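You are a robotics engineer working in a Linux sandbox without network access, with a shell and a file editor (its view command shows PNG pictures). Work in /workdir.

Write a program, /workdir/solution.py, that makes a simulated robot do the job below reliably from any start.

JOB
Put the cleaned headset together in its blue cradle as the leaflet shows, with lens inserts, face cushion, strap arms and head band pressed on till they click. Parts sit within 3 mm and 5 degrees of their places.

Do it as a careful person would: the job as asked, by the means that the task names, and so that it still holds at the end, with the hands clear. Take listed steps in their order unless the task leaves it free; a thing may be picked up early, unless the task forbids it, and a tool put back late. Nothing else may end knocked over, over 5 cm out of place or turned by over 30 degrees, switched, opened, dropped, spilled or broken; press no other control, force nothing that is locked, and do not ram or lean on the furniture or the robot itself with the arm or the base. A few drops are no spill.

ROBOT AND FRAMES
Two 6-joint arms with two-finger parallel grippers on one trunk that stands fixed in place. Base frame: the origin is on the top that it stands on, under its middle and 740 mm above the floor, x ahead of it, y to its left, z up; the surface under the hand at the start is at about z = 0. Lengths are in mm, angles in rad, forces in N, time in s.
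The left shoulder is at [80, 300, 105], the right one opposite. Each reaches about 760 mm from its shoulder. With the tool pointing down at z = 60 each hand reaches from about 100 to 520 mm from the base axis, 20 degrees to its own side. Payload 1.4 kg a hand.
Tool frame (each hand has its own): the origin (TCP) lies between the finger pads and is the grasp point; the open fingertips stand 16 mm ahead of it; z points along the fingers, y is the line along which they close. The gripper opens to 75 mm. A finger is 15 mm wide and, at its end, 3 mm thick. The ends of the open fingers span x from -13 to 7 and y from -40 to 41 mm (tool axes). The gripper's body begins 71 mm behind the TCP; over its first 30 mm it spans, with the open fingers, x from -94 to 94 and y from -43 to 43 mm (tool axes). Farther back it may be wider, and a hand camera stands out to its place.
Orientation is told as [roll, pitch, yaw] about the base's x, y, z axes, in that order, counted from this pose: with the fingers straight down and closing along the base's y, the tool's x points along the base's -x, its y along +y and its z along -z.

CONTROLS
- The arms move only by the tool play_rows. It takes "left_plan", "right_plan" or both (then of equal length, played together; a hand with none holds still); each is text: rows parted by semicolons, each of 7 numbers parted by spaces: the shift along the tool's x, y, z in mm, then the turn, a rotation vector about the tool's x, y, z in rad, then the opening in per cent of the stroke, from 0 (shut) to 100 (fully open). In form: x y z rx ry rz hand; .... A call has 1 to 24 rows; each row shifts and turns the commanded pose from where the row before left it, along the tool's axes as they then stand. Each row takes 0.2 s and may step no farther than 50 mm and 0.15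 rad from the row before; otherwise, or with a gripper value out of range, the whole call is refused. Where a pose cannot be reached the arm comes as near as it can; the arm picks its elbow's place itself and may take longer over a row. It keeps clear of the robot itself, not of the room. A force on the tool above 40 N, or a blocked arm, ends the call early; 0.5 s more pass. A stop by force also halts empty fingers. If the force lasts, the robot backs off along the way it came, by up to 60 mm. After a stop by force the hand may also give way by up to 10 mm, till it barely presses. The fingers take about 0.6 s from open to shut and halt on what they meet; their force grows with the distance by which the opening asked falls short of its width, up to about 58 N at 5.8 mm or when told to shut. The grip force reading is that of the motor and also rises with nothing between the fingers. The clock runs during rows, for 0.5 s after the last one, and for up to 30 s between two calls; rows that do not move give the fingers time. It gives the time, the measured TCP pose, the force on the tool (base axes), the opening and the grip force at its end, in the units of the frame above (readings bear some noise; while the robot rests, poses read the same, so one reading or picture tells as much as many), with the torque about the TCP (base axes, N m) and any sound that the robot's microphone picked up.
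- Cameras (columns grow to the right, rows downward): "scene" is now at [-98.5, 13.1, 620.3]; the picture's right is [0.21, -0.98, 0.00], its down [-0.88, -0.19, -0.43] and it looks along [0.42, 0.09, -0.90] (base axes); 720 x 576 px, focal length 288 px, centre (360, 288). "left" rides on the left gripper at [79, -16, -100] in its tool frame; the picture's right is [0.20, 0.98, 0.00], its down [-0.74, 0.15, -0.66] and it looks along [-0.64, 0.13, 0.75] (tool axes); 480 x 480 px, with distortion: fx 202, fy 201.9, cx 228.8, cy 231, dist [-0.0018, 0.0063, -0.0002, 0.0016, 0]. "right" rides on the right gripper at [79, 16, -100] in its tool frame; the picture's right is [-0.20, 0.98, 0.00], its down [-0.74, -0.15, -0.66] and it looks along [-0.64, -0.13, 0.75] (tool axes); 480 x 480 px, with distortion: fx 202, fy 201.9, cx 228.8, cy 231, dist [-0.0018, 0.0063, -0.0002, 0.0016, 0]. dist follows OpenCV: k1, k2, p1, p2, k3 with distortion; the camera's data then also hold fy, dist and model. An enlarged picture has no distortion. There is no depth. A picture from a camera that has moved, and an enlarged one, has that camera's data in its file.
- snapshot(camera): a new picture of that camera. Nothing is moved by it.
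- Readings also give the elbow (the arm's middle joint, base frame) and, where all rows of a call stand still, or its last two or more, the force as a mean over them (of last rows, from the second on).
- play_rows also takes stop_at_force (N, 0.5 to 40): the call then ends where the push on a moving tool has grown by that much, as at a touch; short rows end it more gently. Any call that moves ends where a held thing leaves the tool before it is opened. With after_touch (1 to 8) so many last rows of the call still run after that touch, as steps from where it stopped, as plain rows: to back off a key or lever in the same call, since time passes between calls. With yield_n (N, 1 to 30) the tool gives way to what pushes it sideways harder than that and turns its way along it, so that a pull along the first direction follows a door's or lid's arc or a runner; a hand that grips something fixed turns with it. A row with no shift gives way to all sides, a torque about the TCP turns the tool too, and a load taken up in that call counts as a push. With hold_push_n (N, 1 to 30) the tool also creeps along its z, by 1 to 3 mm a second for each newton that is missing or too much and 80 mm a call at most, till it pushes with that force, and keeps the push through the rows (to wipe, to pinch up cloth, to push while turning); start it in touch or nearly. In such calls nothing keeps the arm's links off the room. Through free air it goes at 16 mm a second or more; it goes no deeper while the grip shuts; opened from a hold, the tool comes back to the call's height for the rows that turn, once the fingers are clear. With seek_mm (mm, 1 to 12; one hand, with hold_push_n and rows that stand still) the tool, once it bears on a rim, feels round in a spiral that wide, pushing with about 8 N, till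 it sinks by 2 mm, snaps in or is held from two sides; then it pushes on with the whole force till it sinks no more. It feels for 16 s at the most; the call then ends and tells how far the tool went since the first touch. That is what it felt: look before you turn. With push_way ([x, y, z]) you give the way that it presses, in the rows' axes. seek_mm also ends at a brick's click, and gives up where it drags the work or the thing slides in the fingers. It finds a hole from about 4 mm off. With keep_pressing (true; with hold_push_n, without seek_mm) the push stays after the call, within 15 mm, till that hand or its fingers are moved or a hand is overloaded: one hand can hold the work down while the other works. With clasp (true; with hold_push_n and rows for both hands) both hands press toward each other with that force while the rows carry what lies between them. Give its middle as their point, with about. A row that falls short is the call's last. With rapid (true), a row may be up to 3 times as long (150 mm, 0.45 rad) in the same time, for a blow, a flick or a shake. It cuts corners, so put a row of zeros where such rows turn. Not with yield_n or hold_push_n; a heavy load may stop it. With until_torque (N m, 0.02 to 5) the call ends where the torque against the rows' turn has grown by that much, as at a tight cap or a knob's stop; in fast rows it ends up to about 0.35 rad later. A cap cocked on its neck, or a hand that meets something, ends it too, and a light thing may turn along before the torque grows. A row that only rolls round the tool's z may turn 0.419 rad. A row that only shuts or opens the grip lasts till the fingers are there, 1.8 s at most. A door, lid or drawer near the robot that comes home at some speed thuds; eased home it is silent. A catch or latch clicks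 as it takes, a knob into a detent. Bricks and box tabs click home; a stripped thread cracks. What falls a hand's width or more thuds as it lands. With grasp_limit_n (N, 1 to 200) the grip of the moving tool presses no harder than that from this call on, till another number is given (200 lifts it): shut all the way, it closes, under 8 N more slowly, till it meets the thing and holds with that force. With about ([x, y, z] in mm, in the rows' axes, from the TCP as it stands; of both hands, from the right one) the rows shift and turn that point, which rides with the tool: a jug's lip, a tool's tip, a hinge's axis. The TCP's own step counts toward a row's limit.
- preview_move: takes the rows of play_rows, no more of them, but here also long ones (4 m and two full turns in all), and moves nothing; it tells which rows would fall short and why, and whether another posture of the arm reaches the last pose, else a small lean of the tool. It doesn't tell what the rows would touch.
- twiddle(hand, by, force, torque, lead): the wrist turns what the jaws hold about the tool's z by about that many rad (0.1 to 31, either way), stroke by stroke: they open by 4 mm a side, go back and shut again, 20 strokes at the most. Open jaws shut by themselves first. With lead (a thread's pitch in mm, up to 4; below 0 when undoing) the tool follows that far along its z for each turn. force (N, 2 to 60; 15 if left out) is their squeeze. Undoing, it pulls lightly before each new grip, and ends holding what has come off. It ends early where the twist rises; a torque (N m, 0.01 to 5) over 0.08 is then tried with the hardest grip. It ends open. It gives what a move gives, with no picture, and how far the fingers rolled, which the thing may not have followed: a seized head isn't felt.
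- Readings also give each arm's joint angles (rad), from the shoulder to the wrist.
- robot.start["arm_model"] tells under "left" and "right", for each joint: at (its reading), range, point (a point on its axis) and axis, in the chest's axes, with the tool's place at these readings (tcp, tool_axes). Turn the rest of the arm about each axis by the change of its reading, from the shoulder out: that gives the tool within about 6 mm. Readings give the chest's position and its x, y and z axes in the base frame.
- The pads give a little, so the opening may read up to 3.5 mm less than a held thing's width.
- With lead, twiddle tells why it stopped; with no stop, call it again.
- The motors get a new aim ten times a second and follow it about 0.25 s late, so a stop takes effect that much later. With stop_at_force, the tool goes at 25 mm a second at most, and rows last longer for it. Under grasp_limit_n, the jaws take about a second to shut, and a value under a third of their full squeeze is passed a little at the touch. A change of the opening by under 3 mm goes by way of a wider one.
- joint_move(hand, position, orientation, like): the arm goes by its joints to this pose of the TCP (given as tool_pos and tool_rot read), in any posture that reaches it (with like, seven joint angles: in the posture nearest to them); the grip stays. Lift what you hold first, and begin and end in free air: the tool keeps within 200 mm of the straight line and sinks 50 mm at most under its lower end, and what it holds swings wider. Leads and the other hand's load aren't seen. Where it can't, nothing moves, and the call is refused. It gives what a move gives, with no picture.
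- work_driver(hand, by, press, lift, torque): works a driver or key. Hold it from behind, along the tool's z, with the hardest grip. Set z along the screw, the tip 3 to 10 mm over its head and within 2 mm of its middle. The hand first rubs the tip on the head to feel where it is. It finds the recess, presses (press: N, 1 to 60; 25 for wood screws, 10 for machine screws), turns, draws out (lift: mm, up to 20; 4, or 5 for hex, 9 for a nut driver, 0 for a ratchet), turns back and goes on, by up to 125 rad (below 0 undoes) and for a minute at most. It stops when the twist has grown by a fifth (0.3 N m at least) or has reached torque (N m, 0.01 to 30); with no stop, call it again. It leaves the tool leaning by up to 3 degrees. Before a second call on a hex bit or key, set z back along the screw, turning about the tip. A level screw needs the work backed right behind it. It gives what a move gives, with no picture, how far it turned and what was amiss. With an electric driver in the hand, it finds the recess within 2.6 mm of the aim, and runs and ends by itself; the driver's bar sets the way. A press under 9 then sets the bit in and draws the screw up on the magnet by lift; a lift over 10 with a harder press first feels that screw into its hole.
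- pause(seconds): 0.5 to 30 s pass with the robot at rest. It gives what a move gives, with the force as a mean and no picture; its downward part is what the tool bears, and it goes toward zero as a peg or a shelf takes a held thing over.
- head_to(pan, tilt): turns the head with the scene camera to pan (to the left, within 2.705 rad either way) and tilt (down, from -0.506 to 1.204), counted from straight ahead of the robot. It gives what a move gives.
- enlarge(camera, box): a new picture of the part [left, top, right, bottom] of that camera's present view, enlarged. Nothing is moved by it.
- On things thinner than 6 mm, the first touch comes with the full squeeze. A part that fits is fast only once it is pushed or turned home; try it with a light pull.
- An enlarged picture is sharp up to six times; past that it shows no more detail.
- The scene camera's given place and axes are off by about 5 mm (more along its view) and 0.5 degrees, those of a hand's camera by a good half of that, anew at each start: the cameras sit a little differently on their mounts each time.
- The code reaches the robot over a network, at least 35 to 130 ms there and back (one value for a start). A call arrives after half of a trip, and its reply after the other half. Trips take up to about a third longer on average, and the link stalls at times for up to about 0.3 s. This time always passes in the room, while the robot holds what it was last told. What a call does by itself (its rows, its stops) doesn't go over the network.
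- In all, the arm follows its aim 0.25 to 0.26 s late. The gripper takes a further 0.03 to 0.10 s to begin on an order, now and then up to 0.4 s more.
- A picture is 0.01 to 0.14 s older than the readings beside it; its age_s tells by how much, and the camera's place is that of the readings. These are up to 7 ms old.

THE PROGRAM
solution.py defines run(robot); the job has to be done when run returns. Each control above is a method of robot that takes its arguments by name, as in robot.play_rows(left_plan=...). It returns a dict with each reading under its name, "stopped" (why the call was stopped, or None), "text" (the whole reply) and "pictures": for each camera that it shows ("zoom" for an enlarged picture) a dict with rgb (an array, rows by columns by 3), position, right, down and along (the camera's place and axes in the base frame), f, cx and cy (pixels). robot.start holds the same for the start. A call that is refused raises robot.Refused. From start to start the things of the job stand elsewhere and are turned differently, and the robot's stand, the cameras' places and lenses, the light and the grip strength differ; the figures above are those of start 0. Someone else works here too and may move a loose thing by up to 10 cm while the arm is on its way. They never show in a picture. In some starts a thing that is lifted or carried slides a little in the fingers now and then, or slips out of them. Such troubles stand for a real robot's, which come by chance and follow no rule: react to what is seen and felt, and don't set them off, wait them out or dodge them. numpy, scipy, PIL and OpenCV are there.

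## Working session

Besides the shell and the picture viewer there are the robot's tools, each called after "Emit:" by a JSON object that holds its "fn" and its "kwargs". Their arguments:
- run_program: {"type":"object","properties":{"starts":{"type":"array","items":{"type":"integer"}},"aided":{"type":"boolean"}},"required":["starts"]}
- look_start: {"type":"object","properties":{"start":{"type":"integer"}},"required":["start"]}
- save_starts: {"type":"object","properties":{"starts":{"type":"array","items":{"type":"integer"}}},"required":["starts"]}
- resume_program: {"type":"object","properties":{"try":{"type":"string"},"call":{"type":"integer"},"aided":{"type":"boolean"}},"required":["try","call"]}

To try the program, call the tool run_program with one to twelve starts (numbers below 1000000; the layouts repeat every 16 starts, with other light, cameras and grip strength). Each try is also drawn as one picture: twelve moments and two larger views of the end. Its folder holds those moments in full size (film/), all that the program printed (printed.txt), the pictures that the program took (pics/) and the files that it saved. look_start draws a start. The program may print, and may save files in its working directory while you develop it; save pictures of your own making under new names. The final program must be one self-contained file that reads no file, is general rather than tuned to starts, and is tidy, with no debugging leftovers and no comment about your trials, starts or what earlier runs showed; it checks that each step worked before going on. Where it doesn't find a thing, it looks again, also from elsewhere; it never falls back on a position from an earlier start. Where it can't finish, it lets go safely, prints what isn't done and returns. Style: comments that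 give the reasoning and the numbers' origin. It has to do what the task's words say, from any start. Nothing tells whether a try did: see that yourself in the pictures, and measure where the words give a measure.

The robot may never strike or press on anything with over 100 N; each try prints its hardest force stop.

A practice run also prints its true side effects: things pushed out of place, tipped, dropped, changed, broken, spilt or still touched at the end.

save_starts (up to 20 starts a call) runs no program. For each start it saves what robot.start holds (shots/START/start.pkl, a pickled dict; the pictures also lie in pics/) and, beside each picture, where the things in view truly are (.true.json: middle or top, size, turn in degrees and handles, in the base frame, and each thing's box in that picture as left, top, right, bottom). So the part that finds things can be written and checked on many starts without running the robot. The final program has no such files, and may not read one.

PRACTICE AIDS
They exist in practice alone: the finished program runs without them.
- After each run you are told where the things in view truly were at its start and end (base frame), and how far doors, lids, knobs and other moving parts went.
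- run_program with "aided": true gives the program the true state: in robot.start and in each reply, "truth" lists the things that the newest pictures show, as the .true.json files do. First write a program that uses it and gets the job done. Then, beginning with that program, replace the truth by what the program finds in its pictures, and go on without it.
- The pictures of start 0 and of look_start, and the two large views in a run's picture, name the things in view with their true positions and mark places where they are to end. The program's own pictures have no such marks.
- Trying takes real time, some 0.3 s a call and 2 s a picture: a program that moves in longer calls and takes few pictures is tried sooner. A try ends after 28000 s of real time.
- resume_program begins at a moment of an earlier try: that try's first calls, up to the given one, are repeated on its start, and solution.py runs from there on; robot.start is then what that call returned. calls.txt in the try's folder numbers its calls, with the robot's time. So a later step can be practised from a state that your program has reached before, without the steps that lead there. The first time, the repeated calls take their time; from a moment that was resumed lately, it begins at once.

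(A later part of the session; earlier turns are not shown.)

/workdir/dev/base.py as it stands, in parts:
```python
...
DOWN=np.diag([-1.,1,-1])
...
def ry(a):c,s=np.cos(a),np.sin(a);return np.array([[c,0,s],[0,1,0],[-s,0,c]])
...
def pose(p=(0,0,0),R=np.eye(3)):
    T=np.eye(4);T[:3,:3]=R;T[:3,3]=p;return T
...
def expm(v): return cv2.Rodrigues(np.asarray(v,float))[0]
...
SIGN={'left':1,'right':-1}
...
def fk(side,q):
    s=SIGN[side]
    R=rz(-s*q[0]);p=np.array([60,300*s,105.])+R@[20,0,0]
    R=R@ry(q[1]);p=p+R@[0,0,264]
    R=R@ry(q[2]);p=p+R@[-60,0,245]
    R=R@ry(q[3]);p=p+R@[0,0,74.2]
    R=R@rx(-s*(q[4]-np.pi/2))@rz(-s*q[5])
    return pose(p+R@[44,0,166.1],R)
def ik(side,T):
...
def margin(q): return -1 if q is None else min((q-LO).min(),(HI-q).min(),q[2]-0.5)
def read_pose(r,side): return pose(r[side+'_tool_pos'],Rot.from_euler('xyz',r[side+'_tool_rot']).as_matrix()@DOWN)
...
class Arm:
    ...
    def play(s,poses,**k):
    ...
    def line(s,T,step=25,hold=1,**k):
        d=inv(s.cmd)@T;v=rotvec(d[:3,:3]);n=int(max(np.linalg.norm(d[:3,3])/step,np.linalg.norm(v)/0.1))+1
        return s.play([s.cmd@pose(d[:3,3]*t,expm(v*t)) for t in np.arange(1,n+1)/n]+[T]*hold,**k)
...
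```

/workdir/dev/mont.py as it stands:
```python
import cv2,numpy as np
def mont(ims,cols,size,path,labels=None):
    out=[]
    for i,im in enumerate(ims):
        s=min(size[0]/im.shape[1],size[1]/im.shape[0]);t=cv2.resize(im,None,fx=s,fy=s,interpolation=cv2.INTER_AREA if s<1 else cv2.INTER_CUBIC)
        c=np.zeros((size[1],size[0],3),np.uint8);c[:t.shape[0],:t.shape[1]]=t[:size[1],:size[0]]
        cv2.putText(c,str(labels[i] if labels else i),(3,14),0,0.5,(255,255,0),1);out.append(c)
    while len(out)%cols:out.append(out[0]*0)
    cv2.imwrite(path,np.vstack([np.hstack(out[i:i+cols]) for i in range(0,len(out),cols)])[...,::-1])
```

```bash
cd /workdir; python3 - <<'E'
import sys;sys.path.insert(0,'dev')
from mont import mont
import pickle
ims=[pickle.load(open(f'shots/{n}/start.pkl','rb'))['pictures']['scene']['rgb'][:430] for n in range(16)]
mont(ims,4,(500,300),'pics/all16.png')
E
cat dev/collect2.py
```

```text
def run(robot):
    rng=np.random.default_rng(1)
    arms={s:Arm(robot,s) for s in SIGN};shots=[]
    def keep(r,kind,name,side=None):
        p=list(r['pictures'].values())[0]
        shots.append(dict(pic=p,kind=kind,name=name,read={k:v for k,v in arms[side].last.items() if k!='pictures'}))
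    sp=robot.start['pictures']['scene']
    def box(uv,m,W,H):
        lo=uv.min(0)-m;hi=uv.max(0)+m
        return [int(max(0,lo[0])),int(max(0,lo[1])),int(min(W,hi[0])),int(min(H,hi[1]))]
    for side,a in arms.items():
        a.joints(np.array([0.,-0.2,1.9,1.3,np.pi/2,0]))
        for op in(100,66,33,0):
            a.open=op;a.play([a.cmd]*4)
            keep(robot.enlarge(camera=side,box=[40,100,420,480]),side,'own',side)
            keep(robot.enlarge(camera=side,box=[140,160,320,340]),side,'own',side)
    a=arms['left'];a.open=100
    for roll in(0,0.8,1.57,-1.57,-0.8):
        a.joints(np.array([1.1,-0.4,2.3,0.15,np.pi/2,roll]),4)
        keep(robot.enlarge(camera='scene',box=box(project(sp,apply(a.T,[[0,0,-60]])),85,720,576)),'scene','gripper','left')
    a.joints(np.array([0.3,0.1,1.6,1.35,np.pi/2,0]),4)
    q=ik('left',a.cmd);n0=len(a.log)
    for i in range(60):
        q2=q+rng.normal(size=6)*np.array([.012,.012,.012,.025,.025,.025])
        a.play([fk('left',q2)]*4)
    pickle.dump(dict(shots=shots,logs=a.log[n0:],start=robot.start),open('data.pkl','wb'))
```

View /workdir/pics/all16.png

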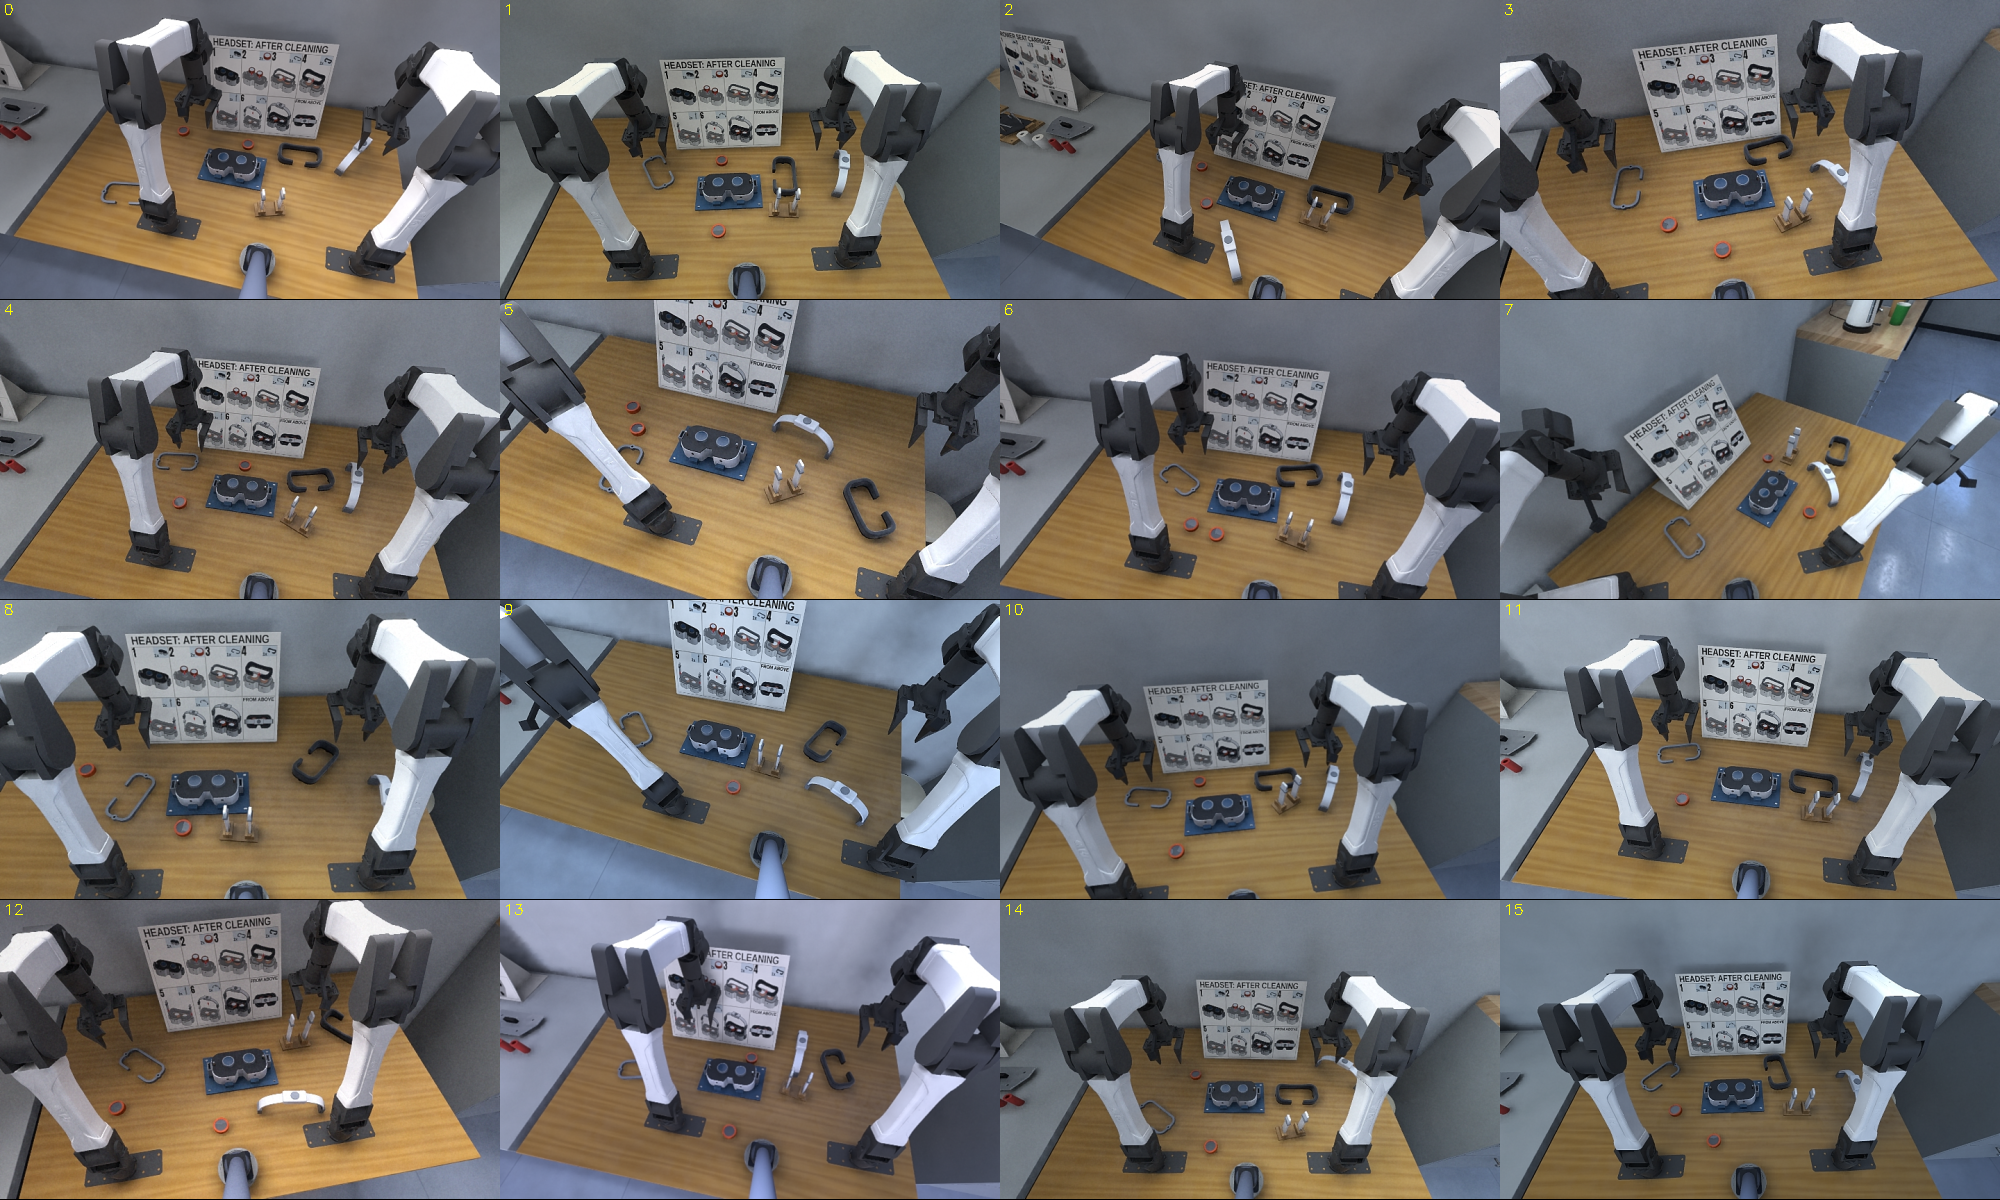

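```bash
cd /workdir; cat > dev/exp1.py <<'E'
def run(robot):
    np.set_printoptions(precision=1,suppress=True,linewidth=200)
    a=Arm(robot,'left')
    Q=lambda r:np.delete(r['left_joint angles'],2)
    def rep(tag,r=None):
        r=r or a.last
        print(tag,'t',r['clock'],'pos',r['left_tool_pos'],'lag',1000*(ik('left',a.cmd)-Q(r)),'F',r['left_force'],r['stopped'])
    r=robot.preview_move(left_plan='0 0 0 0 0 0 100');print(r.keys(),r['text'])
    r=robot.preview_move(left_plan='0 0 -900 0 0 0 100');print(r['text'])
    a.play([a.cmd]*2);rep('still')
    T=pose([300,300,120],DOWN)
    a.line(T);rep('line')
    a.line(pose([300,300,60],DOWN));rep('line')
    a.last=robot.joint_move(hand='left',position=[300,300,120],orientation=[0,0,0]);a.cmd=T;rep('jm');print(a.last['text'])
    a.play([a.cmd]*2);rep('still')
    a.line(pose([300,300,60],DOWN));rep('line')
    a.last=robot.joint_move(hand='left',position=[300,300,60],orientation=[0,0,0]);rep('jm same')
    a.open=0;a.play([a.cmd]*4)
    for z in(40,30,25,20,15,10,5,0,-5,-10,-15,-20,-25,-30):
        a.line(pose([300,300,z],DOWN));rep(f'z{z}')
        if a.last['stopped']:print(a.last['text']);break
    a.last=robot.joint_move(hand='left',position=[300,300,60],orientation=[0,0,0]);a.cmd=pose([300,300,60],DOWN);rep('jm')
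    a.line(pose([300,300,30],DOWN));rep('line')
    a.play([a.cmd]*12,hold_push_n=15);rep('push');print(a.last['text'])
    a.play([a.cmd]*3);rep('still')
    a.line(a.cmd@pose([0,0,-40]));rep('up 40')
    r=robot.preview_move(left_plan='0 0 -900 0 0 0 100');print(r['text'])
E
cat dev/base.py dev/exp1.py > solution.py
```

```text
(no output)
```

Emit:
{"fn": "run_program", "kwargs": {"starts": [1], "aided": true}}

```text
start 1: the program ran to its end; ended at 31 s after 30 calls; force stops 0; side effects: none; picture: runs/007_start1/film.png
truly, at the start (base frame, mm): spacer frame middle [411.0, 316.0, 5.0], turned 29.0 degrees; lens insert middle [162.0, 84.0, 7.0], turned -31.0 degrees; strap arm middle [229.0, -105.0, 68.0], turned -96.0 degrees; lens insert middle [453.0, 78.0, 7.0], turned -104.0 degrees; strap arm middle [223.0, -161.0, 68.0], turned -96.0 degrees; face cushion middle [363.0, -153.0, 16.0], turned 176.0 degrees; head band middle [365.0, -351.0, 46.0], turned -16.0 degrees; slotted block middle [226.0, -133.0, 15.0], turned -96.0 degrees; headset visor middle [310.0, 50.0, 39.0], turned -90.0 degrees; leaflet middle [619.0, 50.0, 133.0], turned -90.0 degrees
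truly, at the end (base frame, mm): spacer frame middle [411.0, 316.0, 5.0], turned 29.0 degrees; lens insert middle [162.0, 84.0, 7.0], turned -31.0 degrees; strap arm middle [229.0, -105.0, 68.0], turned -96.0 degrees; lens insert middle [453.0, 78.0, 7.0], turned -104.0 degrees; strap arm middle [223.0, -161.0, 68.0], turned -96.0 degrees; face cushion middle [363.0, -153.0, 16.0], turned 176.0 degrees; head band middle [365.0, -351.0, 46.0], turned -16.0 degrees; headset visor middle [310.0, 50.0, 39.0], turned -90.0 degrees; slotted block middle [226.0, -133.0, 15.0], turned -96.0 degrees; leaflet middle [619.0, 50.0, 133.0], turned -90.0 degrees
one
z10 t 15.8 pos [301.3, 297.0, 18.1] lag [ -0.   18.5  13.9 -23.8  15.8  -5. ] F [0.5, -0.6, 2.9] None
z5 t 16.8 pos [301.8, 296.9, 16.3] lag [ -0.   24.9  21.2 -35.5  15.8  -5. ] F [1.7, 0.2, 7.4] None
z0 t 17.7 pos [301.9, 296.9, 16.2] lag [ -0.   34.7  32.2 -56.2  15.8  -5. ] F [-0.1, -1.0, 12.2] None
z-5 t 18.7 pos [301.8, 296.9, 16.1] lag [ -0.   44.8  42.8 -77.   15.8  -5. ] F [3.7, 0.2, 17.1] None
z-10 t 19.7 pos [301.8, 297.0, 16.0] lag [ -0.   55.4  53.1 -95.9  15.8  -5. ] F [2.0, -0.7, 21.3] None
z-15 t 20.6 pos [301.2, 296.9, 15.6] lag [  -0.    66.4   61.  -116.7   15.8   -5. ] F [2.3, 0.7, 24.0] None
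z-20 t 21.6 pos [299.8, 296.7, 14.9] lag [  -2.    77.7   67.5 -137.7   15.8   -5. ] F [1.2, 0.1, 27.9] None
z-25 t 22.6 pos [298.8, 297.2, 12.6] lag [  -0.    80.5   76.7 -158.6   15.8   -3. ] F [1.4, -0.3, 31.0] None
z-30 t 23.5 pos [298.6, 297.5, 12.2] lag [   2.    90.7   83.5 -179.5   15.8   -3. ] F [1.0, -1.3, 35.4] None
jm t 24.4 pos [307.4, 297.0, 50.5] lag [ -0.  -14.1 -19.5  58.2  15.8  -5. ] F [-0.3, 0.2, -3.1] None
line t 25.6 pos [301.5, 296.8, 37.5] lag [ -2.   12.1  19.  -23.5  15.8  -5. ] F [0.7, 0.2, 3.4] None
push t 28.6 pos [300.4, 297.2, 15.8] lag [ -0.  -22.9 -34.   58.5  15.8  -5. ] F [2.0, 0.4, 19.3] None
clock: 28.6
left_tool_pos: [300.4, 297.2, 15.8]
left_tool_rot: [-0.016, -0.002, 0.003]
left_force: [2.0, 0.4, 19.3]
left_mean force: [1.57, -0.06, 12.31]
left_moment: [-0.04, 0.09, 0.01]
left_width: 0.0
left_finger_force: 30.0
left_joint angles: [0.0, 0.141, 0.0, 2.121, 0.878, 1.555, 0.005]
left_elbow: [117.0, 300.0, 365.8]
right_tool_pos: [398.9, -292.2, 122.5]
right_tool_rot: [0.021, 0.011, -0.005]
right_force: [-0.4, 0.3, -0.9]
right_mean force: [-0.03, -0.01, 0.04]
right_moment: [-0.01, -0.02, 0.02]
right_width: 74.9
right_finger_force: 0.1
right_joint angles: [0.01, 0.447, 0.0, 1.29, 1.417, 1.55, 0.016]
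right_elbow: [193.9, -299.0, 343.0]
left joints allow a turn about the tool's z of: [2.094, -2.094]
chest position: [-0.1, 0.0, 105.2]
chest axes: [[1.0, 0.0, 0.0002], [0.0, 1.0, 0.0002], [-0.0002, -0.0002, 1.0]]
head pan, tilt: [-0.054, 1.04]
still t 29.7 pos [300.4, 297.2, 15.8] lag [ -0.  -22.9 -34.   58.5  15.8  -5. ] F [1.7, 0.4, 19.0] None
up 40 t 30.9 pos [296.1, 297.0, 22.9] lag [  -0.   -62.8 -132.1  175.4   15.8   -5. ] F [0.0, 0.3, -4.3] None
left hand would fall short: row 1 (row 1: joint 4 at its end (1 is at the shoulder); short by 754.0 mm and 0.0 rad; no clear posture reaches the last pose from here)
```

```bash
cd /workdir; head -c 2500 runs/007_start1/printed.txt
```

```text
dict_keys(['stopped', 'text', 'every row is in reach', 'truth', 'pictures']) every row is in reach
left hand would fall short: row 1 (row 1: joint 4 at its end (1 is at the shoulder); short by 861.0 mm and 0.0 rad; no clear posture reaches the last pose from here)
still t 1.1 pos [399.3, 292.3, 115.1] lag [-1.   0.9 -0.5  1.8 -0.1  1. ] F [-0.8, -0.4, 0.3] None
line t 2.6 pos [298.7, 296.7, 120.0] lag [ -0.  -13.9  12.3 -18.8  17.8  -9. ] F [7.2, -1.3, 3.3] None
line t 4.0 pos [301.6, 296.7, 67.1] lag [ -0.    4.9  24.5 -25.8  17.8  -9. ] F [0.9, -0.5, 3.5] None
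jm t 4.9 pos [308.5, 296.5, 109.8] lag [ -2.  -19.9 -17.7  53.2  17.8  -9. ] F [0.2, -0.1, -3.2] None
clock: 4.9
left_tool_pos: [308.5, 296.5, 109.8]
left_tool_rot: [-0.017, -0.016, 0.007]
left_force: [0.2, -0.1, -3.2]
left_moment: [-0.07, -0.18, 0.05]
left_width: 74.9
left_finger_force: 0.0
left_joint angles: [0.002, 0.065, 0.0, 1.817, 1.244, 1.553, 0.009]
left_elbow: [96.9, 300.0, 367.9]
right_tool_pos: [399.0, -292.2, 122.5]
right_tool_rot: [0.021, 0.011, -0.005]
right_force: [0.6, 0.1, -0.1]
right_moment: [-0.01, 0.0, 0.03]
right_width: 74.9
right_finger_force: 0.1
right_joint angles: [0.01, 0.447, 0.0, 1.29, 1.417, 1.55, 0.016]
right_elbow: [193.9, -299.0, 343.0]
chest position: [-0.1, 0.0, 105.2]
chest axes: [[1.0, 0.0, 0.0], [0.0, 1.0, 0.0], [0.0, 0.0, 1.0]]
head pan, tilt: [-0.054, 1.04]
still t 5.9 pos [301.2, 296.6, 111.3] lag [ -2.  -19.9 -15.7  21.2  17.8  -9. ] F [0.7, 0.3, -3.5] None
line t 7.2 pos [300.9, 296.1, 69.5] lag [ -3.    9.9  27.5 -32.8  17.8  -9. ] F [0.1, -0.5, 3.9] None
jm same t 8.0 pos [299.8, 296.7, 67.2] lag [ -0.    9.9  19.5 -25.8  17.8  -9. ] F [0.4, -0.4, 2.9] None
z40 t 11.0 pos [300.6, 297.3, 46.2] lag [  2.    5.8  18.5 -24.7  17.8  -5. ] F [1.2, -2.0, 3.1] None
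z30 t 11.9 pos [301.5, 297.6, 38.7] lag [  3.   15.1  21.  -26.5  15.8  -3. ] F [0.3, -0.9, 3.7] None
z25 t 12.9 pos [301.2, 297.7, 32.9] lag [  3.   17.8  15.8 -23.   17.8  -5. ] F [0.1, -0.2, 3.4] None
z20 t 13.9 pos [300.9, 297.9, 28.7] lag [  3.   21.   16.1 -26.5  15.8  -3. ] F [0.1, 0.0, 2.8] None
z15 t 14.8 pos [301.3, 297.4, 22.4] lag [ -0.   16.6  14.2 -22.1  17.8  -5. ] F [0.3, -1.0, 2.8] None
z10 t 15.8 pos [301.3, 297.0, 18.1] lag [ -0.   18.5  13.9 -23.8  15.8  -5. ] F [0.5, -0.6, 2.9] None
z5 t 16.8 pos [301.8, 296.9, 16.3] lag [ -0.   24.9  21.2 -35.5  15.8  -5. ] F [1.7, 0.2, 7.4] None
z0 t 17.7 pos [301.9, 296.9, 16.2] lag [ -0.   34.7  32.2 -56.2  15.8  -5. ] F [-0.1, -1.0, 12.2] None
```

```bash
cd /workdir
cat > dev/exp2.py <<'E'
def run(robot):
    np.set_printoptions(precision=1,suppress=True,linewidth=200)
    rng=np.random.default_rng(0);L=[]
    for side in SIGN:
        a=Arm(robot,side)
        Q=lambda:ik(side,a.T)
        up=np.array([6,17,20,20,20,20])*1e-3;dn=-up
        T0=pose([330,200*SIGN[side],150],DOWN@ry(0.2))
        a.line(T0,hold=2)
        for i in range(12):
            T=T0@pose(rng.normal(size=3)*4,expm(rng.normal(size=3)*0.02));qt=ik(side,T);out=[]
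            for it in range(5):
                q=Q();e=qt-q;lag=ik(side,a.cmd)-q
                go=np.abs(e)>0.001
                c=np.where(go,qt+np.where(e>0,up,dn),q+lag)
                a.line(fk(side,c),step=50,hold=0 if i%2 else 2)
                q2=Q();lag=c-q2
                L.append((side,i,it,q,c,q2,qt,a.last[side+'_force']))
                up=np.where(q2-q>0.001,lag,up);dn=np.where(q2-q<-0.001,lag,dn)
                up=np.where(go&(e>0)&(abs(q2-q)<0.001),np.maximum(up,lag),up);dn=np.where(go&(e<0)&(abs(q2-q)<0.001),np.minimum(dn,lag),dn)
                out.append(np.linalg.norm(a.T[:3,3]-T[:3,3]))
            print(side,i,np.array(out),1000*(qt-q2),1000*up,1000*dn)
    pickle.dump(L,open('data.pkl','wb'))
E
cat dev/base.py dev/exp2.py > solution.py
```

```text
(no output)
```

Emit:
{"fn": "run_program", "kwargs": {"starts": [1], "aided": true}}

```text
start 1: the program crashed; ended at 58 s after 57 calls; force stops 1, the hardest at 45 N; side effects: hs visor is still touched; picture: runs/008_start1/film.png
truly, at the start (base frame, mm): spacer frame middle [411.0, 316.0, 5.0], turned 29.0 degrees; lens insert middle [162.0, 84.0, 7.0], turned -31.0 degrees; strap arm middle [229.0, -105.0, 68.0], turned -96.0 degrees; lens insert middle [453.0, 78.0, 7.0], turned -104.0 degrees; strap arm middle [223.0, -161.0, 68.0], turned -96.0 degrees; face cushion middle [363.0, -153.0, 16.0], turned 176.0 degrees; head band middle [365.0, -351.0, 46.0], turned -16.0 degrees; slotted block middle [226.0, -133.0, 15.0], turned -96.0 degrees; headset visor middle [310.0, 50.0, 39.0], turned -90.0 degrees; leaflet middle [619.0, 50.0, 133.0], turned -90.0 degrees
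truly, at the end (base frame, mm): spacer frame middle [411.0, 316.0, 5.0], turned 29.0 degrees; lens insert middle [162.0, 84.0, 7.0], turned -31.0 degrees; strap arm middle [229.0, -105.0, 68.0], turned -96.0 degrees; lens insert middle [453.0, 78.0, 7.0], turned -104.0 degrees; strap arm middle [223.0, -161.0, 68.0], turned -96.0 degrees; face cushion middle [363.0, -153.0, 16.0], turned 176.0 degrees; head band middle [365.0, -351.0, 46.0], turned -16.0 degrees; headset visor middle [310.0, 50.0, 39.0], turned -91.0 degrees; slotted block middle [226.0, -133.0, 15.0], turned -96.0 degrees; leaflet middle [619.0, 50.0, 133.0], turned -90.0 degrees
   60.4 -110.2  107.8  -23.8  -12.7] [ 378.8   17.  -130.2  339.9 -134.   343.9] [  -6.    77.4  -20.   447.7 -110.2  -20. ]
left 1 [22.6 24.8 26.1 29.1 35.8] [  12.3  116.9 -218.   132.2  -74.   140.7] [ 394.9   17.  -238.   870.8 -184.2 1236.9] [ 407.2  133.9  -20.  1003.  -110.2  302.3]
left 2 [46.5 48.  48.5 48.6 48.9] [   0.6  192.6 -318.4  156.1 -125.7   66. ] [ 406.5  581.6 -654.8 1494.  -320.3 1690.8] [ 409.   774.2 -336.4 1650.1 -194.6  302.3]
left 3 [38.2 40.3 40.3 50.7 54.2] [ -18.2  123.6 -230.3  107.6 -266.4   66.3] [ 354.5 1075.4 -568.6 1919.5 -786.7 1710.8] [ 372.7  951.9 -566.7 1921.7 -520.3  368.6]
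left 4 [ 34.2 125.8 101.1 135.9 158.1] [  -6.9  445.9 -973.1  629.9   24.4 -272.4] [  604.6  1257.2 -2185.2  2199.4  -757.2   825.1] [  532.5  1703.1 -1212.1  2829.2  -840.8  1097.5]
STOP stopped in row 9 (left hand): the force on the tool passed its limit at 45 N (the readings are from after the stop); the commanded pose is now the measured one
left 5 [124.5 140.9 124.3 125.8 115.7] [ -79.4 -295.2 -188.3   26.9  365.9  547.3] [  199.3  1407.8 -2792.1  3044.6  -797.5   328.6] [  172.6  1703.1 -2947.1  3165.5  -474.8   925.3]
left 6 [113.2 113.2 113.1 113.2 113.2] [ -84.5 -330.4 -135.9  -20.8  356.5  492.5] [   87.7  1407.8 -3081.   3044.6   625.   2798.3] [ -166.9    47.4 -3486.7  3057.8   267.6   925.3]
left 7 [114.4 114.4 114.4 114.4 114.4] [ -77.5 -303.6 -167.9   47.1  375.7  484.7] [   87.7  1407.8 -3081.   3278.   2502.7  5223.4] [ -554.6 -1472.6 -4322.7  3057.8   267.6   925.3]
left 8 [114.6 114.6 114.5 114.5 114.5] [ -74.  -335.4 -132.7   21.1  398.5  514.5] [   87.7  1407.8 -3081.   3383.   4497.3  7797. ] [ -923.7 -3151.1 -4985.9  3057.8   267.6   925.3]
left 9 [116.1 116.1 116.1 116.1 116.1] [ -90.7 -315.5 -158.4   -5.2  371.3  526.3] [   87.7  1407.8 -3081.   3383.   6354.  10428.3] [-1377.3 -4728.4 -5777.8  3031.7   267.6   925.3]
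left 10 [108. 108. 108. 108. 108.] [ -62.4 -292.8 -162.    10.6  381.6  542.2] [   87.7  1407.8 -3081.   3434.4  8260.9 13140.8] [-1689.7 -6193.8 -6585.8  3031.7   267.6   925.3]
Traceback (most recent call last):
  File "solution.py", line 78, in run
    q=Q();e=qt-q;lag=ik(side,a.cmd)-q
                     ~~~~~~~~~~~~~~^~
TypeError: unsupported operand type(s) for -: 'NoneType' and 'float'
```

```bash
cd /workdir; cat runs/008_start1/printed.txt | head -24; python3 - <<'E'
import pickle,numpy as np
np.set_printoptions(precision=1,suppress=True,linewidth=200)
L=pickle.load(open('/workdir/runs/008_start1/data.pkl','rb'))
for s,i,it,q,c,q2,qt,F in L[20:40]:
    print(i,it,'want',1000*(qt-q),'got',1000*(q2-q),'lag',1000*(c-q2))
E
```

```text
left 0 [46.  42.  38.  34.6 12.4] [   0.1   60.4 -110.2  107.8  -23.8  -12.7] [ 378.8   17.  -130.2  339.9 -134.   343.9] [  -6.    77.4  -20.   447.7 -110.2  -20. ]
left 1 [22.6 24.8 26.1 29.1 35.8] [  12.3  116.9 -218.   132.2  -74.   140.7] [ 394.9   17.  -238.   870.8 -184.2 1236.9] [ 407.2  133.9  -20.  1003.  -110.2  302.3]
left 2 [46.5 48.  48.5 48.6 48.9] [   0.6  192.6 -318.4  156.1 -125.7   66. ] [ 406.5  581.6 -654.8 1494.  -320.3 1690.8] [ 409.   774.2 -336.4 1650.1 -194.6  302.3]
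left 3 [38.2 40.3 40.3 50.7 54.2] [ -18.2  123.6 -230.3  107.6 -266.4   66.3] [ 354.5 1075.4 -568.6 1919.5 -786.7 1710.8] [ 372.7  951.9 -566.7 1921.7 -520.3  368.6]
left 4 [ 34.2 125.8 101.1 135.9 158.1] [  -6.9  445.9 -973.1  629.9   24.4 -272.4] [  604.6  1257.2 -2185.2  2199.4  -757.2   825.1] [  532.5  1703.1 -1212.1  2829.2  -840.8  1097.5]
STOP stopped in row 9 (left hand): the force on the tool passed its limit at 45 N (the readings are from after the stop); the commanded pose is now the measured one
left 5 [124.5 140.9 124.3 125.8 115.7] [ -79.4 -295.2 -188.3   26.9  365.9  547.3] [  199.3  1407.8 -2792.1  3044.6  -797.5   328.6] [  172.6  1703.1 -2947.1  3165.5  -474.8   925.3]
left 6 [113.2 113.2 113.1 113.2 113.2] [ -84.5 -330.4 -135.9  -20.8  356.5  492.5] [   87.7  1407.8 -3081.   3044.6   625.   2798.3] [ -166.9    47.4 -3486.7  3057.8   267.6   925.3]
left 7 [114.4 114.4 114.4 114.4 114.4] [ -77.5 -303.6 -167.9   47.1  375.7  484.7] [   87.7  1407.8 -3081.   3278.   2502.7  5223.4] [ -554.6 -1472.6 -4322.7  3057.8   267.6   925.3]
left 8 [114.6 114.6 114.5 114.5 114.5] [ -74.  -335.4 -132.7   21.1  398.5  514.5] [   87.7  1407.8 -3081.   3383.   4497.3  7797. ] [ -923.7 -3151.1 -4985.9  3057.8   267.6   925.3]
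left 9 [116.1 116.1 116.1 116.1 116.1] [ -90.7 -315.5 -158.4   -5.2  371.3  526.3] [   87.7  1407.8 -3081.   3383.   6354.  10428.3] [-1377.3 -4728.4 -5777.8  3031.7   267.6   925.3]
left 10 [108. 108. 108. 108. 108.] [ -62.4 -292.8 -162.    10.6  381.6  542.2] [   87.7  1407.8 -3081.   3434.4  8260.9 13140.8] [-1689.7 -6193.8 -6585.8  3031.7   267.6   925.3]
Traceback (most recent call last):
  File "solution.py", line 78, in run
    q=Q();e=qt-q;lag=ik(side,a.cmd)-q
                     ~~~~~~~~~~~~~~^~
TypeError: unsupported operand type(s) for -: 'NoneType' and 'float'Traceback (most recent call last):
  File "<stdin>", line 3, in <module>
FileNotFoundError: [Errno 2] No such file or directory: '/workdir/runs/008_start1/data.pkl'
```

```bash
cd /workdir; python3 - <<'E'
import sys;sys.path.insert(0,'dev')
from base import *
for t in(0.2,-0.2):
  q=ik('left',pose([330,200,150],DOWN@ry(t)));print(t,q,margin(q))
E
sed -i 's/DOWN@ry(0.2))/DOWN@ry(-0.2));T0[1,3]=300*SIGN[side];assert margin(ik(side,T0))>0.1/' dev/exp2.py
sed -i 's/                out.append(np/                up=np.clip(up,0,.04);dn=np.clip(dn,-.04,0);assert "short" not in a.last["text"]\n                out.append(np/' dev/exp2.py
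python3 - <<'E'
import sys;sys.path.insert(0,'/workdir/dev')
from base import *
for t in(0.2,-0.2):
  q=ik('left',pose([330,300,150],DOWN@ry(t)));print(t,q,margin(q))
E
cat dev/base.py dev/exp2.py > solution.py
```

```text
0.2 [0.28125681 0.40457044 1.29040723 1.63895261 1.51562503 0.27593329] -0.10295261389808452
-0.2 [0.34288378 0.04773824 1.6611052  1.24410903 1.63763959 0.33655802] 0.2918909691820457
0.2 [-0.          0.34674986  1.37099161  1.62385119  1.57079633 -0.        ] -0.08785119005538977
-0.2 [-0.         -0.02115384  1.73160902  1.23113747  1.57079633 -0.        ] 0.3048625252008059
```

Emit:
{"fn": "run_program", "kwargs": {"starts": [1], "aided": true}}

```text
start 1: the program ran to its end; ended at 121 s after 122 calls; force stops 0; side effects: none; picture: runs/009_start1/film.png
truly, at the start (base frame, mm): spacer frame middle [411.0, 316.0, 5.0], turned 29.0 degrees; lens insert middle [162.0, 84.0, 7.0], turned -31.0 degrees; strap arm middle [229.0, -105.0, 68.0], turned -96.0 degrees; lens insert middle [453.0, 78.0, 7.0], turned -104.0 degrees; strap arm middle [223.0, -161.0, 68.0], turned -96.0 degrees; face cushion middle [363.0, -153.0, 16.0], turned 176.0 degrees; head band middle [365.0, -351.0, 46.0], turned -16.0 degrees; slotted block middle [226.0, -133.0, 15.0], turned -96.0 degrees; headset visor middle [310.0, 50.0, 39.0], turned -90.0 degrees; leaflet middle [619.0, 50.0, 133.0], turned -90.0 degrees
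truly, at the end (base frame, mm): spacer frame middle [411.0, 316.0, 5.0], turned 29.0 degrees; lens insert middle [162.0, 84.0, 7.0], turned -31.0 degrees; strap arm middle [229.0, -105.0, 68.0], turned -96.0 degrees; lens insert middle [453.0, 78.0, 7.0], turned -104.0 degrees; strap arm middle [223.0, -161.0, 68.0], turned -96.0 degrees; face cushion middle [363.0, -153.0, 16.0], turned 176.0 degrees; head band middle [365.0, -351.0, 46.0], turned -16.0 degrees; slotted block middle [226.0, -133.0, 15.0], turned -96.0 degrees; headset visor middle [310.0, 50.0, 39.0], turned -90.0 degrees; leaflet middle [619.0, 50.0, 133.0], turned -90.0 degrees
-10.2]
left 5 [2.  0.8 1.4 0.5 0.9] [ 0.  -1.2  1.1 -0.5  2.8 -9.1] [ 0.  11.5  0.  24.  14.6 11.4] [ -8.1 -16.7 -23.2 -19.8 -16.4 -17.2]
left 6 [3.4 0.6 0.3 0.4 0.3] [-0.8 -0.8 -0.2  0.5 -1.7 -1.4] [ 0.   9.9 10.1 24.   0.  11.5] [-10.5 -17.3 -23.2 -19.3 -20.3 -13.5]
left 7 [2.9 2.1 2.2 1.  1. ] [ 3.3  1.7 -3.1  6.7  4.7 -0.4] [ 3.3 19.1  6.4 28.7 16.1 13.9] [ -2.8 -17.3 -26.6 -19.4 -15.5   0. ]
left 8 [3.1 1.9 1.6 1.1 1.1] [-2.6  2.8 -0.9 -0.9  0.  -3.9] [ 0.  15.8  8.6 24.7  8.1  0. ] [ -3.2 -14.3 -27.6 -17.6 -13.2  -6.5]
left 9 [1.  0.7 0.6 0.3 0.6] [ 1.   0.3 -2.   0.2 -0.2 -6.2] [ 0.  13.5  8.3 24.   6.4 16.5] [  0.  -12.9 -25.1 -19.7 -16.9  -6.5]
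left 10 [2.4 0.4 1.4 1.1 0.4] [-0.4  1.2 -1.7  3.1 -0.6 -2.1] [ 4.5 18.9  6.6 23.5 16.1 13.2] [  0.  -11.7 -25.1 -21.2 -16.9 -11. ]
left 11 [5.2 2.2 1.7 1.9 1.5] [ 0.3 -6.5  0.5 -0.7 -2.5 -1.6] [ 0.  18.6 17.3 21.  14.4 12.4] [ -4.9 -11.4 -27.  -21.3 -17.3 -10. ]
right 0 [2.4 2.3 1.1 2.5 1.8] [-2.8  0.9 -7.4  4.5 -2.3  0.5] [ 0.  17.   7.5 15.1 13.1  8.4] [-12.  -19.9 -17.9 -11.6 -20.6 -16. ]
right 1 [3.9 2.6 1.1 1.8 2.4] [2.1 3.7 1.2 7.5 1.2 1.8] [ 6.9 13.  12.9 21.4 14.4 10.5] [  0.  -22.4 -17.8 -15.6 -17.5   0. ]
right 2 [1.8 1.4 1.5 1.7 0.7] [-1.6  1.3 -3.9  3.1 -2.8  1.8] [ 2.  14.2  9.3 17.7 15.  13.2] [  0.  -19.9 -27.  -11.6 -15.3  -4. ]
right 3 [4.2 3.  2.1 1.5 0.3] [ 2.5 -0.1 -0.4  0.8  2.1 -0.5] [ 0.6 14.9 18.8 15.5 21.4 10.7] [ -1.7   0.  -18.7 -22.7 -17.9 -11.4]
right 4 [2.8 0.9 0.7 2.5 1.8] [-1.3 -1.8 -5.2  5.4  0.7 -2.2] [ 0.   0.  12.9 13.9 17.9  7.5] [ -9.6  -6.2 -26.8 -14.7 -15.2 -11.2]
right 5 [3.7 1.5 1.4 1.4 0.7] [1.3 1.3 0.1 2.4 2.9 0.2] [ 0.4  0.   9.8 24.3 14.6  6.8] [  0.  -21.6 -25.5 -14.6  -9.4 -11.2]
right 6 [5.3 1.  1.4 0.7 1.2] [-1.6 -6.5  8.4 -4.4 -0.5  0.5] [ 5.8 14.7  6.  19.2 18.7  8. ] [ -4.  -17.3 -24.3 -10.5 -10.1 -11.4]
right 7 [2.  2.  1.2 1.1 1.2] [-2.7 -2.2  3.9  0.1 -0.7  2. ] [ 0.  13.6 14.  15.9 17.1  2. ] [ -3.6 -18.5 -21.5 -16.1  -9.9  -8.4]
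right 8 [1.8 0.4 0.7 1.4 0.6] [ 0.7  1.8 -0.1 -0.8  3.4  3.9] [ 2.1 12.5 14.3 13.1 14.6 14.5] [  0.  -15.5 -20.7 -15.9 -12.2  -6.4]
right 9 [1.8 1.1 1.6 1.7 2.5] [-1.5  1.6 -8.7  1.4 -3.4 -2.7] [ 0.  17.9  5.6 22.8 14.4  0. ] [-10.1 -14.6 -27.3 -12.4 -12.2 -18.2]
right 10 [0.7 0.6 1.  2.2 1.5] [ 4.5  1.6 -0.3  2.6  0.   4.1] [ 0.9 17.6 13.5 17.4 15.5 13.9] [  0.  -20.5   0.  -18.1 -12.2 -12.7]
right 11 [8.5 9.  1.6 1.8 1.8] [-2.5 -1.3  2.8  0.1  4.  -4.6] [ 0.  20.2  0.  21.8 13.8  0. ] [ -5.  -15.8 -29.3 -16.5 -14.9 -11.5]
```

```bash
cd /workdir; python3 - <<'E'
import pickle,numpy as np
np.set_printoptions(precision=1,suppress=True,linewidth=200)
L=pickle.load(open('/workdir/runs/009_start1/data.pkl','rb'))
for s,i,it,q,c,q2,qt,F in L[20:40]:
    print(i,it,'want',1000*(qt-q),'got',1000*(q2-q),'lag',1000*(c-q2))
E
```

```text
4 0 want [41.2 -5.2 -6.9 16.6 59.5 46.6] got [39.4 -2.3  0.9 -0.2 52.7 30.8] lag [  8.4 -21.6 -11.4  26.4  20.8  23.5]
4 1 want [ 1.8 -2.9 -7.8 16.8  6.8 15.8] got [ 0.1 -0.8 -0.4 19.5  8.5 16.7] lag [ 10.1 -23.7 -18.8  23.7  19.   22.6]
4 2 want [ 1.7 -2.1 -7.3 -2.7 -1.7 -0.9] got [ 5.6 -0.7 -2.8 -7.5 -5.8  5.4] lag [  6.3 -25.1 -23.3 -23.2 -16.1  17.2]
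4 3 want [-3.9 -1.4 -4.5  4.8  4.  -6.3] got [-4.5 -8.1  2.  -0.9  6.8 -1.5] lag [ -1.3 -18.4 -29.9  29.3  16.3  -4.8]
4 4 want [ 0.7  6.7 -6.6  5.6 -2.7 -4.8] got [ 3.6  7.8 -3.9  9.  -5.   0.6] lag [ -4.9  14.7 -26.   25.9 -13.8 -10.2]
5 0 want [-15.7  41.1 -41.2   6.2 -29.5 -20.5] got [ -4.4  42.1 -42.9   7.6 -20.3 -11.2] lag [-12.5  13.7 -24.3  24.5 -23.1 -19.5]
5 1 want [-11.3  -1.    1.7  -1.4  -9.2  -9.4] got [-11.8   1.    0.2  -1.2 -13.1  -5.7] lag [-12.   12.7   1.5 -23.4 -19.2 -23.2]
5 2 want [ 0.5 -2.   1.5 -0.2  3.9 -3.7] got [-3.9 -1.7  0.9 -1.1  3.1 -9.7] lag [ -8.1 -18.7   2.1 -22.3  17.1 -17.2]
5 3 want [ 4.4 -0.3  0.6  0.9  0.8  6. ] got [ 4.7 -1.9  2.4 -2.5  2.5  2.7] lag [ -0.3 -16.7  -0.3 -19.8  14.6  20.5]
5 4 want [-0.3  1.6 -1.8  3.4 -1.7  3.3] got [-0.3  2.9 -2.9  3.9 -4.5 12.4] lag [  0.   11.5 -23.2  24.  -16.4  11.4]
6 0 want [ -9.2 -32.   48.1 -45.5 -18.7 -40.8] got [ -8.8 -33.3  38.5 -44.9 -19.7 -44.5] lag [ -8.5 -15.4   9.6 -20.4 -15.4 -13.5]
6 1 want [-0.4  1.3  9.6 -0.6  0.9  3.7] got [ 1.9  2.9  9.  -1.1  2.4  3.7] lag [-10.4   9.9  10.1 -19.3 -17.8  11.5]
6 2 want [-2.3 -1.6  0.6  0.5 -1.4  0.1] got [-1.1 -0.4  0.4 -0.   0.2  0.9] lag [ -9.7 -16.5   9.8 -19.3 -17.   10.6]
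6 3 want [-1.1 -1.2  0.2  0.5 -1.6 -0.8] got [-0.4 -0.4  0.8 -0.4 -0.1 -0.4] lag [-10.5 -17.3   9.  -18.9 -18.5  11. ]
6 4 want [-0.8 -0.8 -0.6  0.9 -1.5 -0.4] got [-0.   0.  -0.4  0.4  0.2  1. ] lag [-10.4 -17.3   9.4 -19.2 -20.3  10. ]
7 0 want [  9.7  17.7 -20.9  56.2  37.7  -0.4] got [  3.7   9.8 -19.3  49.   14.3  -1.6] lag [  6.   17.8 -24.8  31.3  23.4  11.6]
7 1 want [ 6.   7.9 -1.6  7.2 23.4  1.2] got [ 7.8  8.3 -3.  16.4 30.7 -1.4] lag [  4.3  17.5 -23.5  22.   16.1  14.1]
7 2 want [-1.7 -0.4  1.3 -9.2 -7.3  2.6] got [-6.  -0.8  1.4 -2.3 -6.9  1. ] lag [ -6.1  18.3  10.  -26.1 -20.7  13.1]
7 3 want [ 4.3  0.4 -0.1 -6.9 -0.4  1.7] got [  5.4  -1.    3.6 -13.6  -0.4   0.4] lag [  3.3  19.3   6.4 -19.4 -20.3  14.3]
7 4 want [-1.1  1.4 -3.7  6.8 -0.   1.2] got [-4.4 -0.2 -0.6  0.1 -4.8  1.6] lag [ -2.8  19.1 -26.6  28.7 -15.5  13.9]
```

```bash
cd /workdir; python3 - <<'E'
import pickle,numpy as np,sys
sys.path.insert(0,'dev')
from base import *
np.set_printoptions(precision=1,suppress=True,linewidth=200)
L=pickle.load(open('/workdir/runs/006_start1/data.pkl','rb'))['logs']
C=np.array([ik('left',c) for c,r in L])*1000;Q=np.array([ik('left',read_pose(r,'left')) for c,r in L])*1000
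for j in range(6):
    pre=C[1:,j]-Q[:-1,j];post=C[1:,j]-Q[1:,j];o=np.argsort(pre)
    print(j,' '.join(f'{a:.0f}:{b:.0f}' for a,b in zip(pre[o],post[o])))
E
```

```text
0 -30:-10 -29:-7 -27:-12 -26:-9 -24:-10 -22:-9 -21:-5 -18:-11 -18:-10 -16:-9 -16:-7 -16:-6 -15:-8 -13:-7 -12:-4 -11:-7 -11:-6 -9:-7 -9:-5 -7:-9 -7:-6 -6:-4 -5:-5 -5:-4 -4:1 -4:-3 -4:-6 -2:-2 -1:-1 -1:-2 -1:-2 -1:-6 -0:-2 0:-3 0:0 1:4 1:1 1:1 1:-0 2:1 2:-0 3:3 6:-1 6:1 7:6 7:1 8:4 8:2 11:4 11:5 14:8 15:9 15:3 17:3 18:2 19:13 19:4 23:1 51:5
1 -30:-15 -15:-12 -14:-12 -12:-11 -11:-10 -11:-9 -9:-9 -7:-6 -4:-3 -4:-3 -3:-3 -3:-2 -2:-2 -1:-2 -0:-0 0:-0 1:-0 1:1 2:3 3:3 4:7 4:4 5:5 5:3 5:2 6:6 6:6 6:4 6:6 6:6 7:8 7:8 8:9 8:7 9:9 10:11 10:11 10:11 10:11 10:10 11:13 11:11 12:11 12:12 13:11 13:12 13:10 13:13 13:11 15:15 16:16 17:13 18:16 18:18 19:18 19:18 22:13 22:21 26:15
2 -42:-34 -40:-34 -40:-24 -38:-33 -36:-35 -33:-32 -32:-30 -31:-28 -30:-27 -29:-28 -28:-27 -28:-26 -26:-27 -25:-21 -24:-21 -24:-22 -23:-22 -23:-23 -22:-19 -22:-19 -21:-20 -21:-21 -21:-22 -20:-20 -17:-15 -16:-15 -16:-17 -15:-13 -14:-11 -14:-15 -13:-15 -11:-14 -10:-10 -9:-10 -9:-8 -8:-9 -8:-9 -8:-7 -7:-7 -6:-7 -6:-5 -5:-8 -5:-5 -3:-3 -3:-3 -3:-3 -2:-2 -1:-3 -0:-3 -0:0 4:5 4:2 4:3 6:8 7:7 8:7 9:10 13:12 18:2
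3 -61:-15 -44:-22 -44:-29 -40:-23 -39:-29 -38:-16 -36:-20 -35:-17 -33:-20 -29:-17 -29:-14 -28:-16 -26:-21 -23:-21 -18:-16 -17:-17 -16:-15 -16:-16 -11:-10 -10:-10 -9:-7 -9:-9 -5:-5 -4:-7 -3:-3 -2:-2 -1:0 1:2 1:-1 3:3 3:5 4:6 6:7 8:9 8:7 8:8 9:10 11:11 14:15 14:14 15:12 16:16 18:15 19:24 19:17 19:17 19:16 23:21 24:20 29:25 30:26 31:32 41:35 42:32 43:33 71:30 76:34 84:30 85:22
4 -54:-22 -52:-23 -50:-24 -49:-23 -42:-18 -40:-24 -37:-21 -36:-19 -35:-23 -35:-21 -30:-24 -29:-18 -27:-19 -27:-23 -26:-19 -26:-21 -25:-19 -25:-22 -24:-19 -22:-18 -22:-18 -21:-19 -21:-17 -20:-17 -18:-16 -17:-12 -13:-15 -11:-9 -10:-11 -6:-8 -5:-5 -4:-5 -3:-3 -2:-2 -1:-4 -1:-3 1:-1 2:5 3:1 4:2 8:3 8:5 10:10 13:8 16:10 18:14 19:14 20:20 22:18 24:17 27:18 29:16 29:13 35:13 39:19 43:17 48:20 54:18 70:18
5 -55:-19 -54:-16 -51:-12 -46:-11 -38:-15 -37:-16 -33:-17 -31:-13 -30:-14 -29:-19 -28:-16 -24:-21 -23:-22 -22:-17 -19:-15 -18:-17 -17:-19 -16:-13 -15:-12 -13:-10 -12:-10 -12:-13 -10:-5 -9:-8 -8:-9 -7:-4 -7:-6 -5:-2 -5:-4 -4:-4 -3:-3 -2:-1 -1:-3 -1:-2 -0:-2 3:2 5:4 5:4 7:7 7:10 11:9 11:10 14:10 15:15 17:9 20:15 20:14 24:16 25:15 28:15 29:11 32:17 32:13 35:22 40:8 47:16 48:17 49:17 59:8
```

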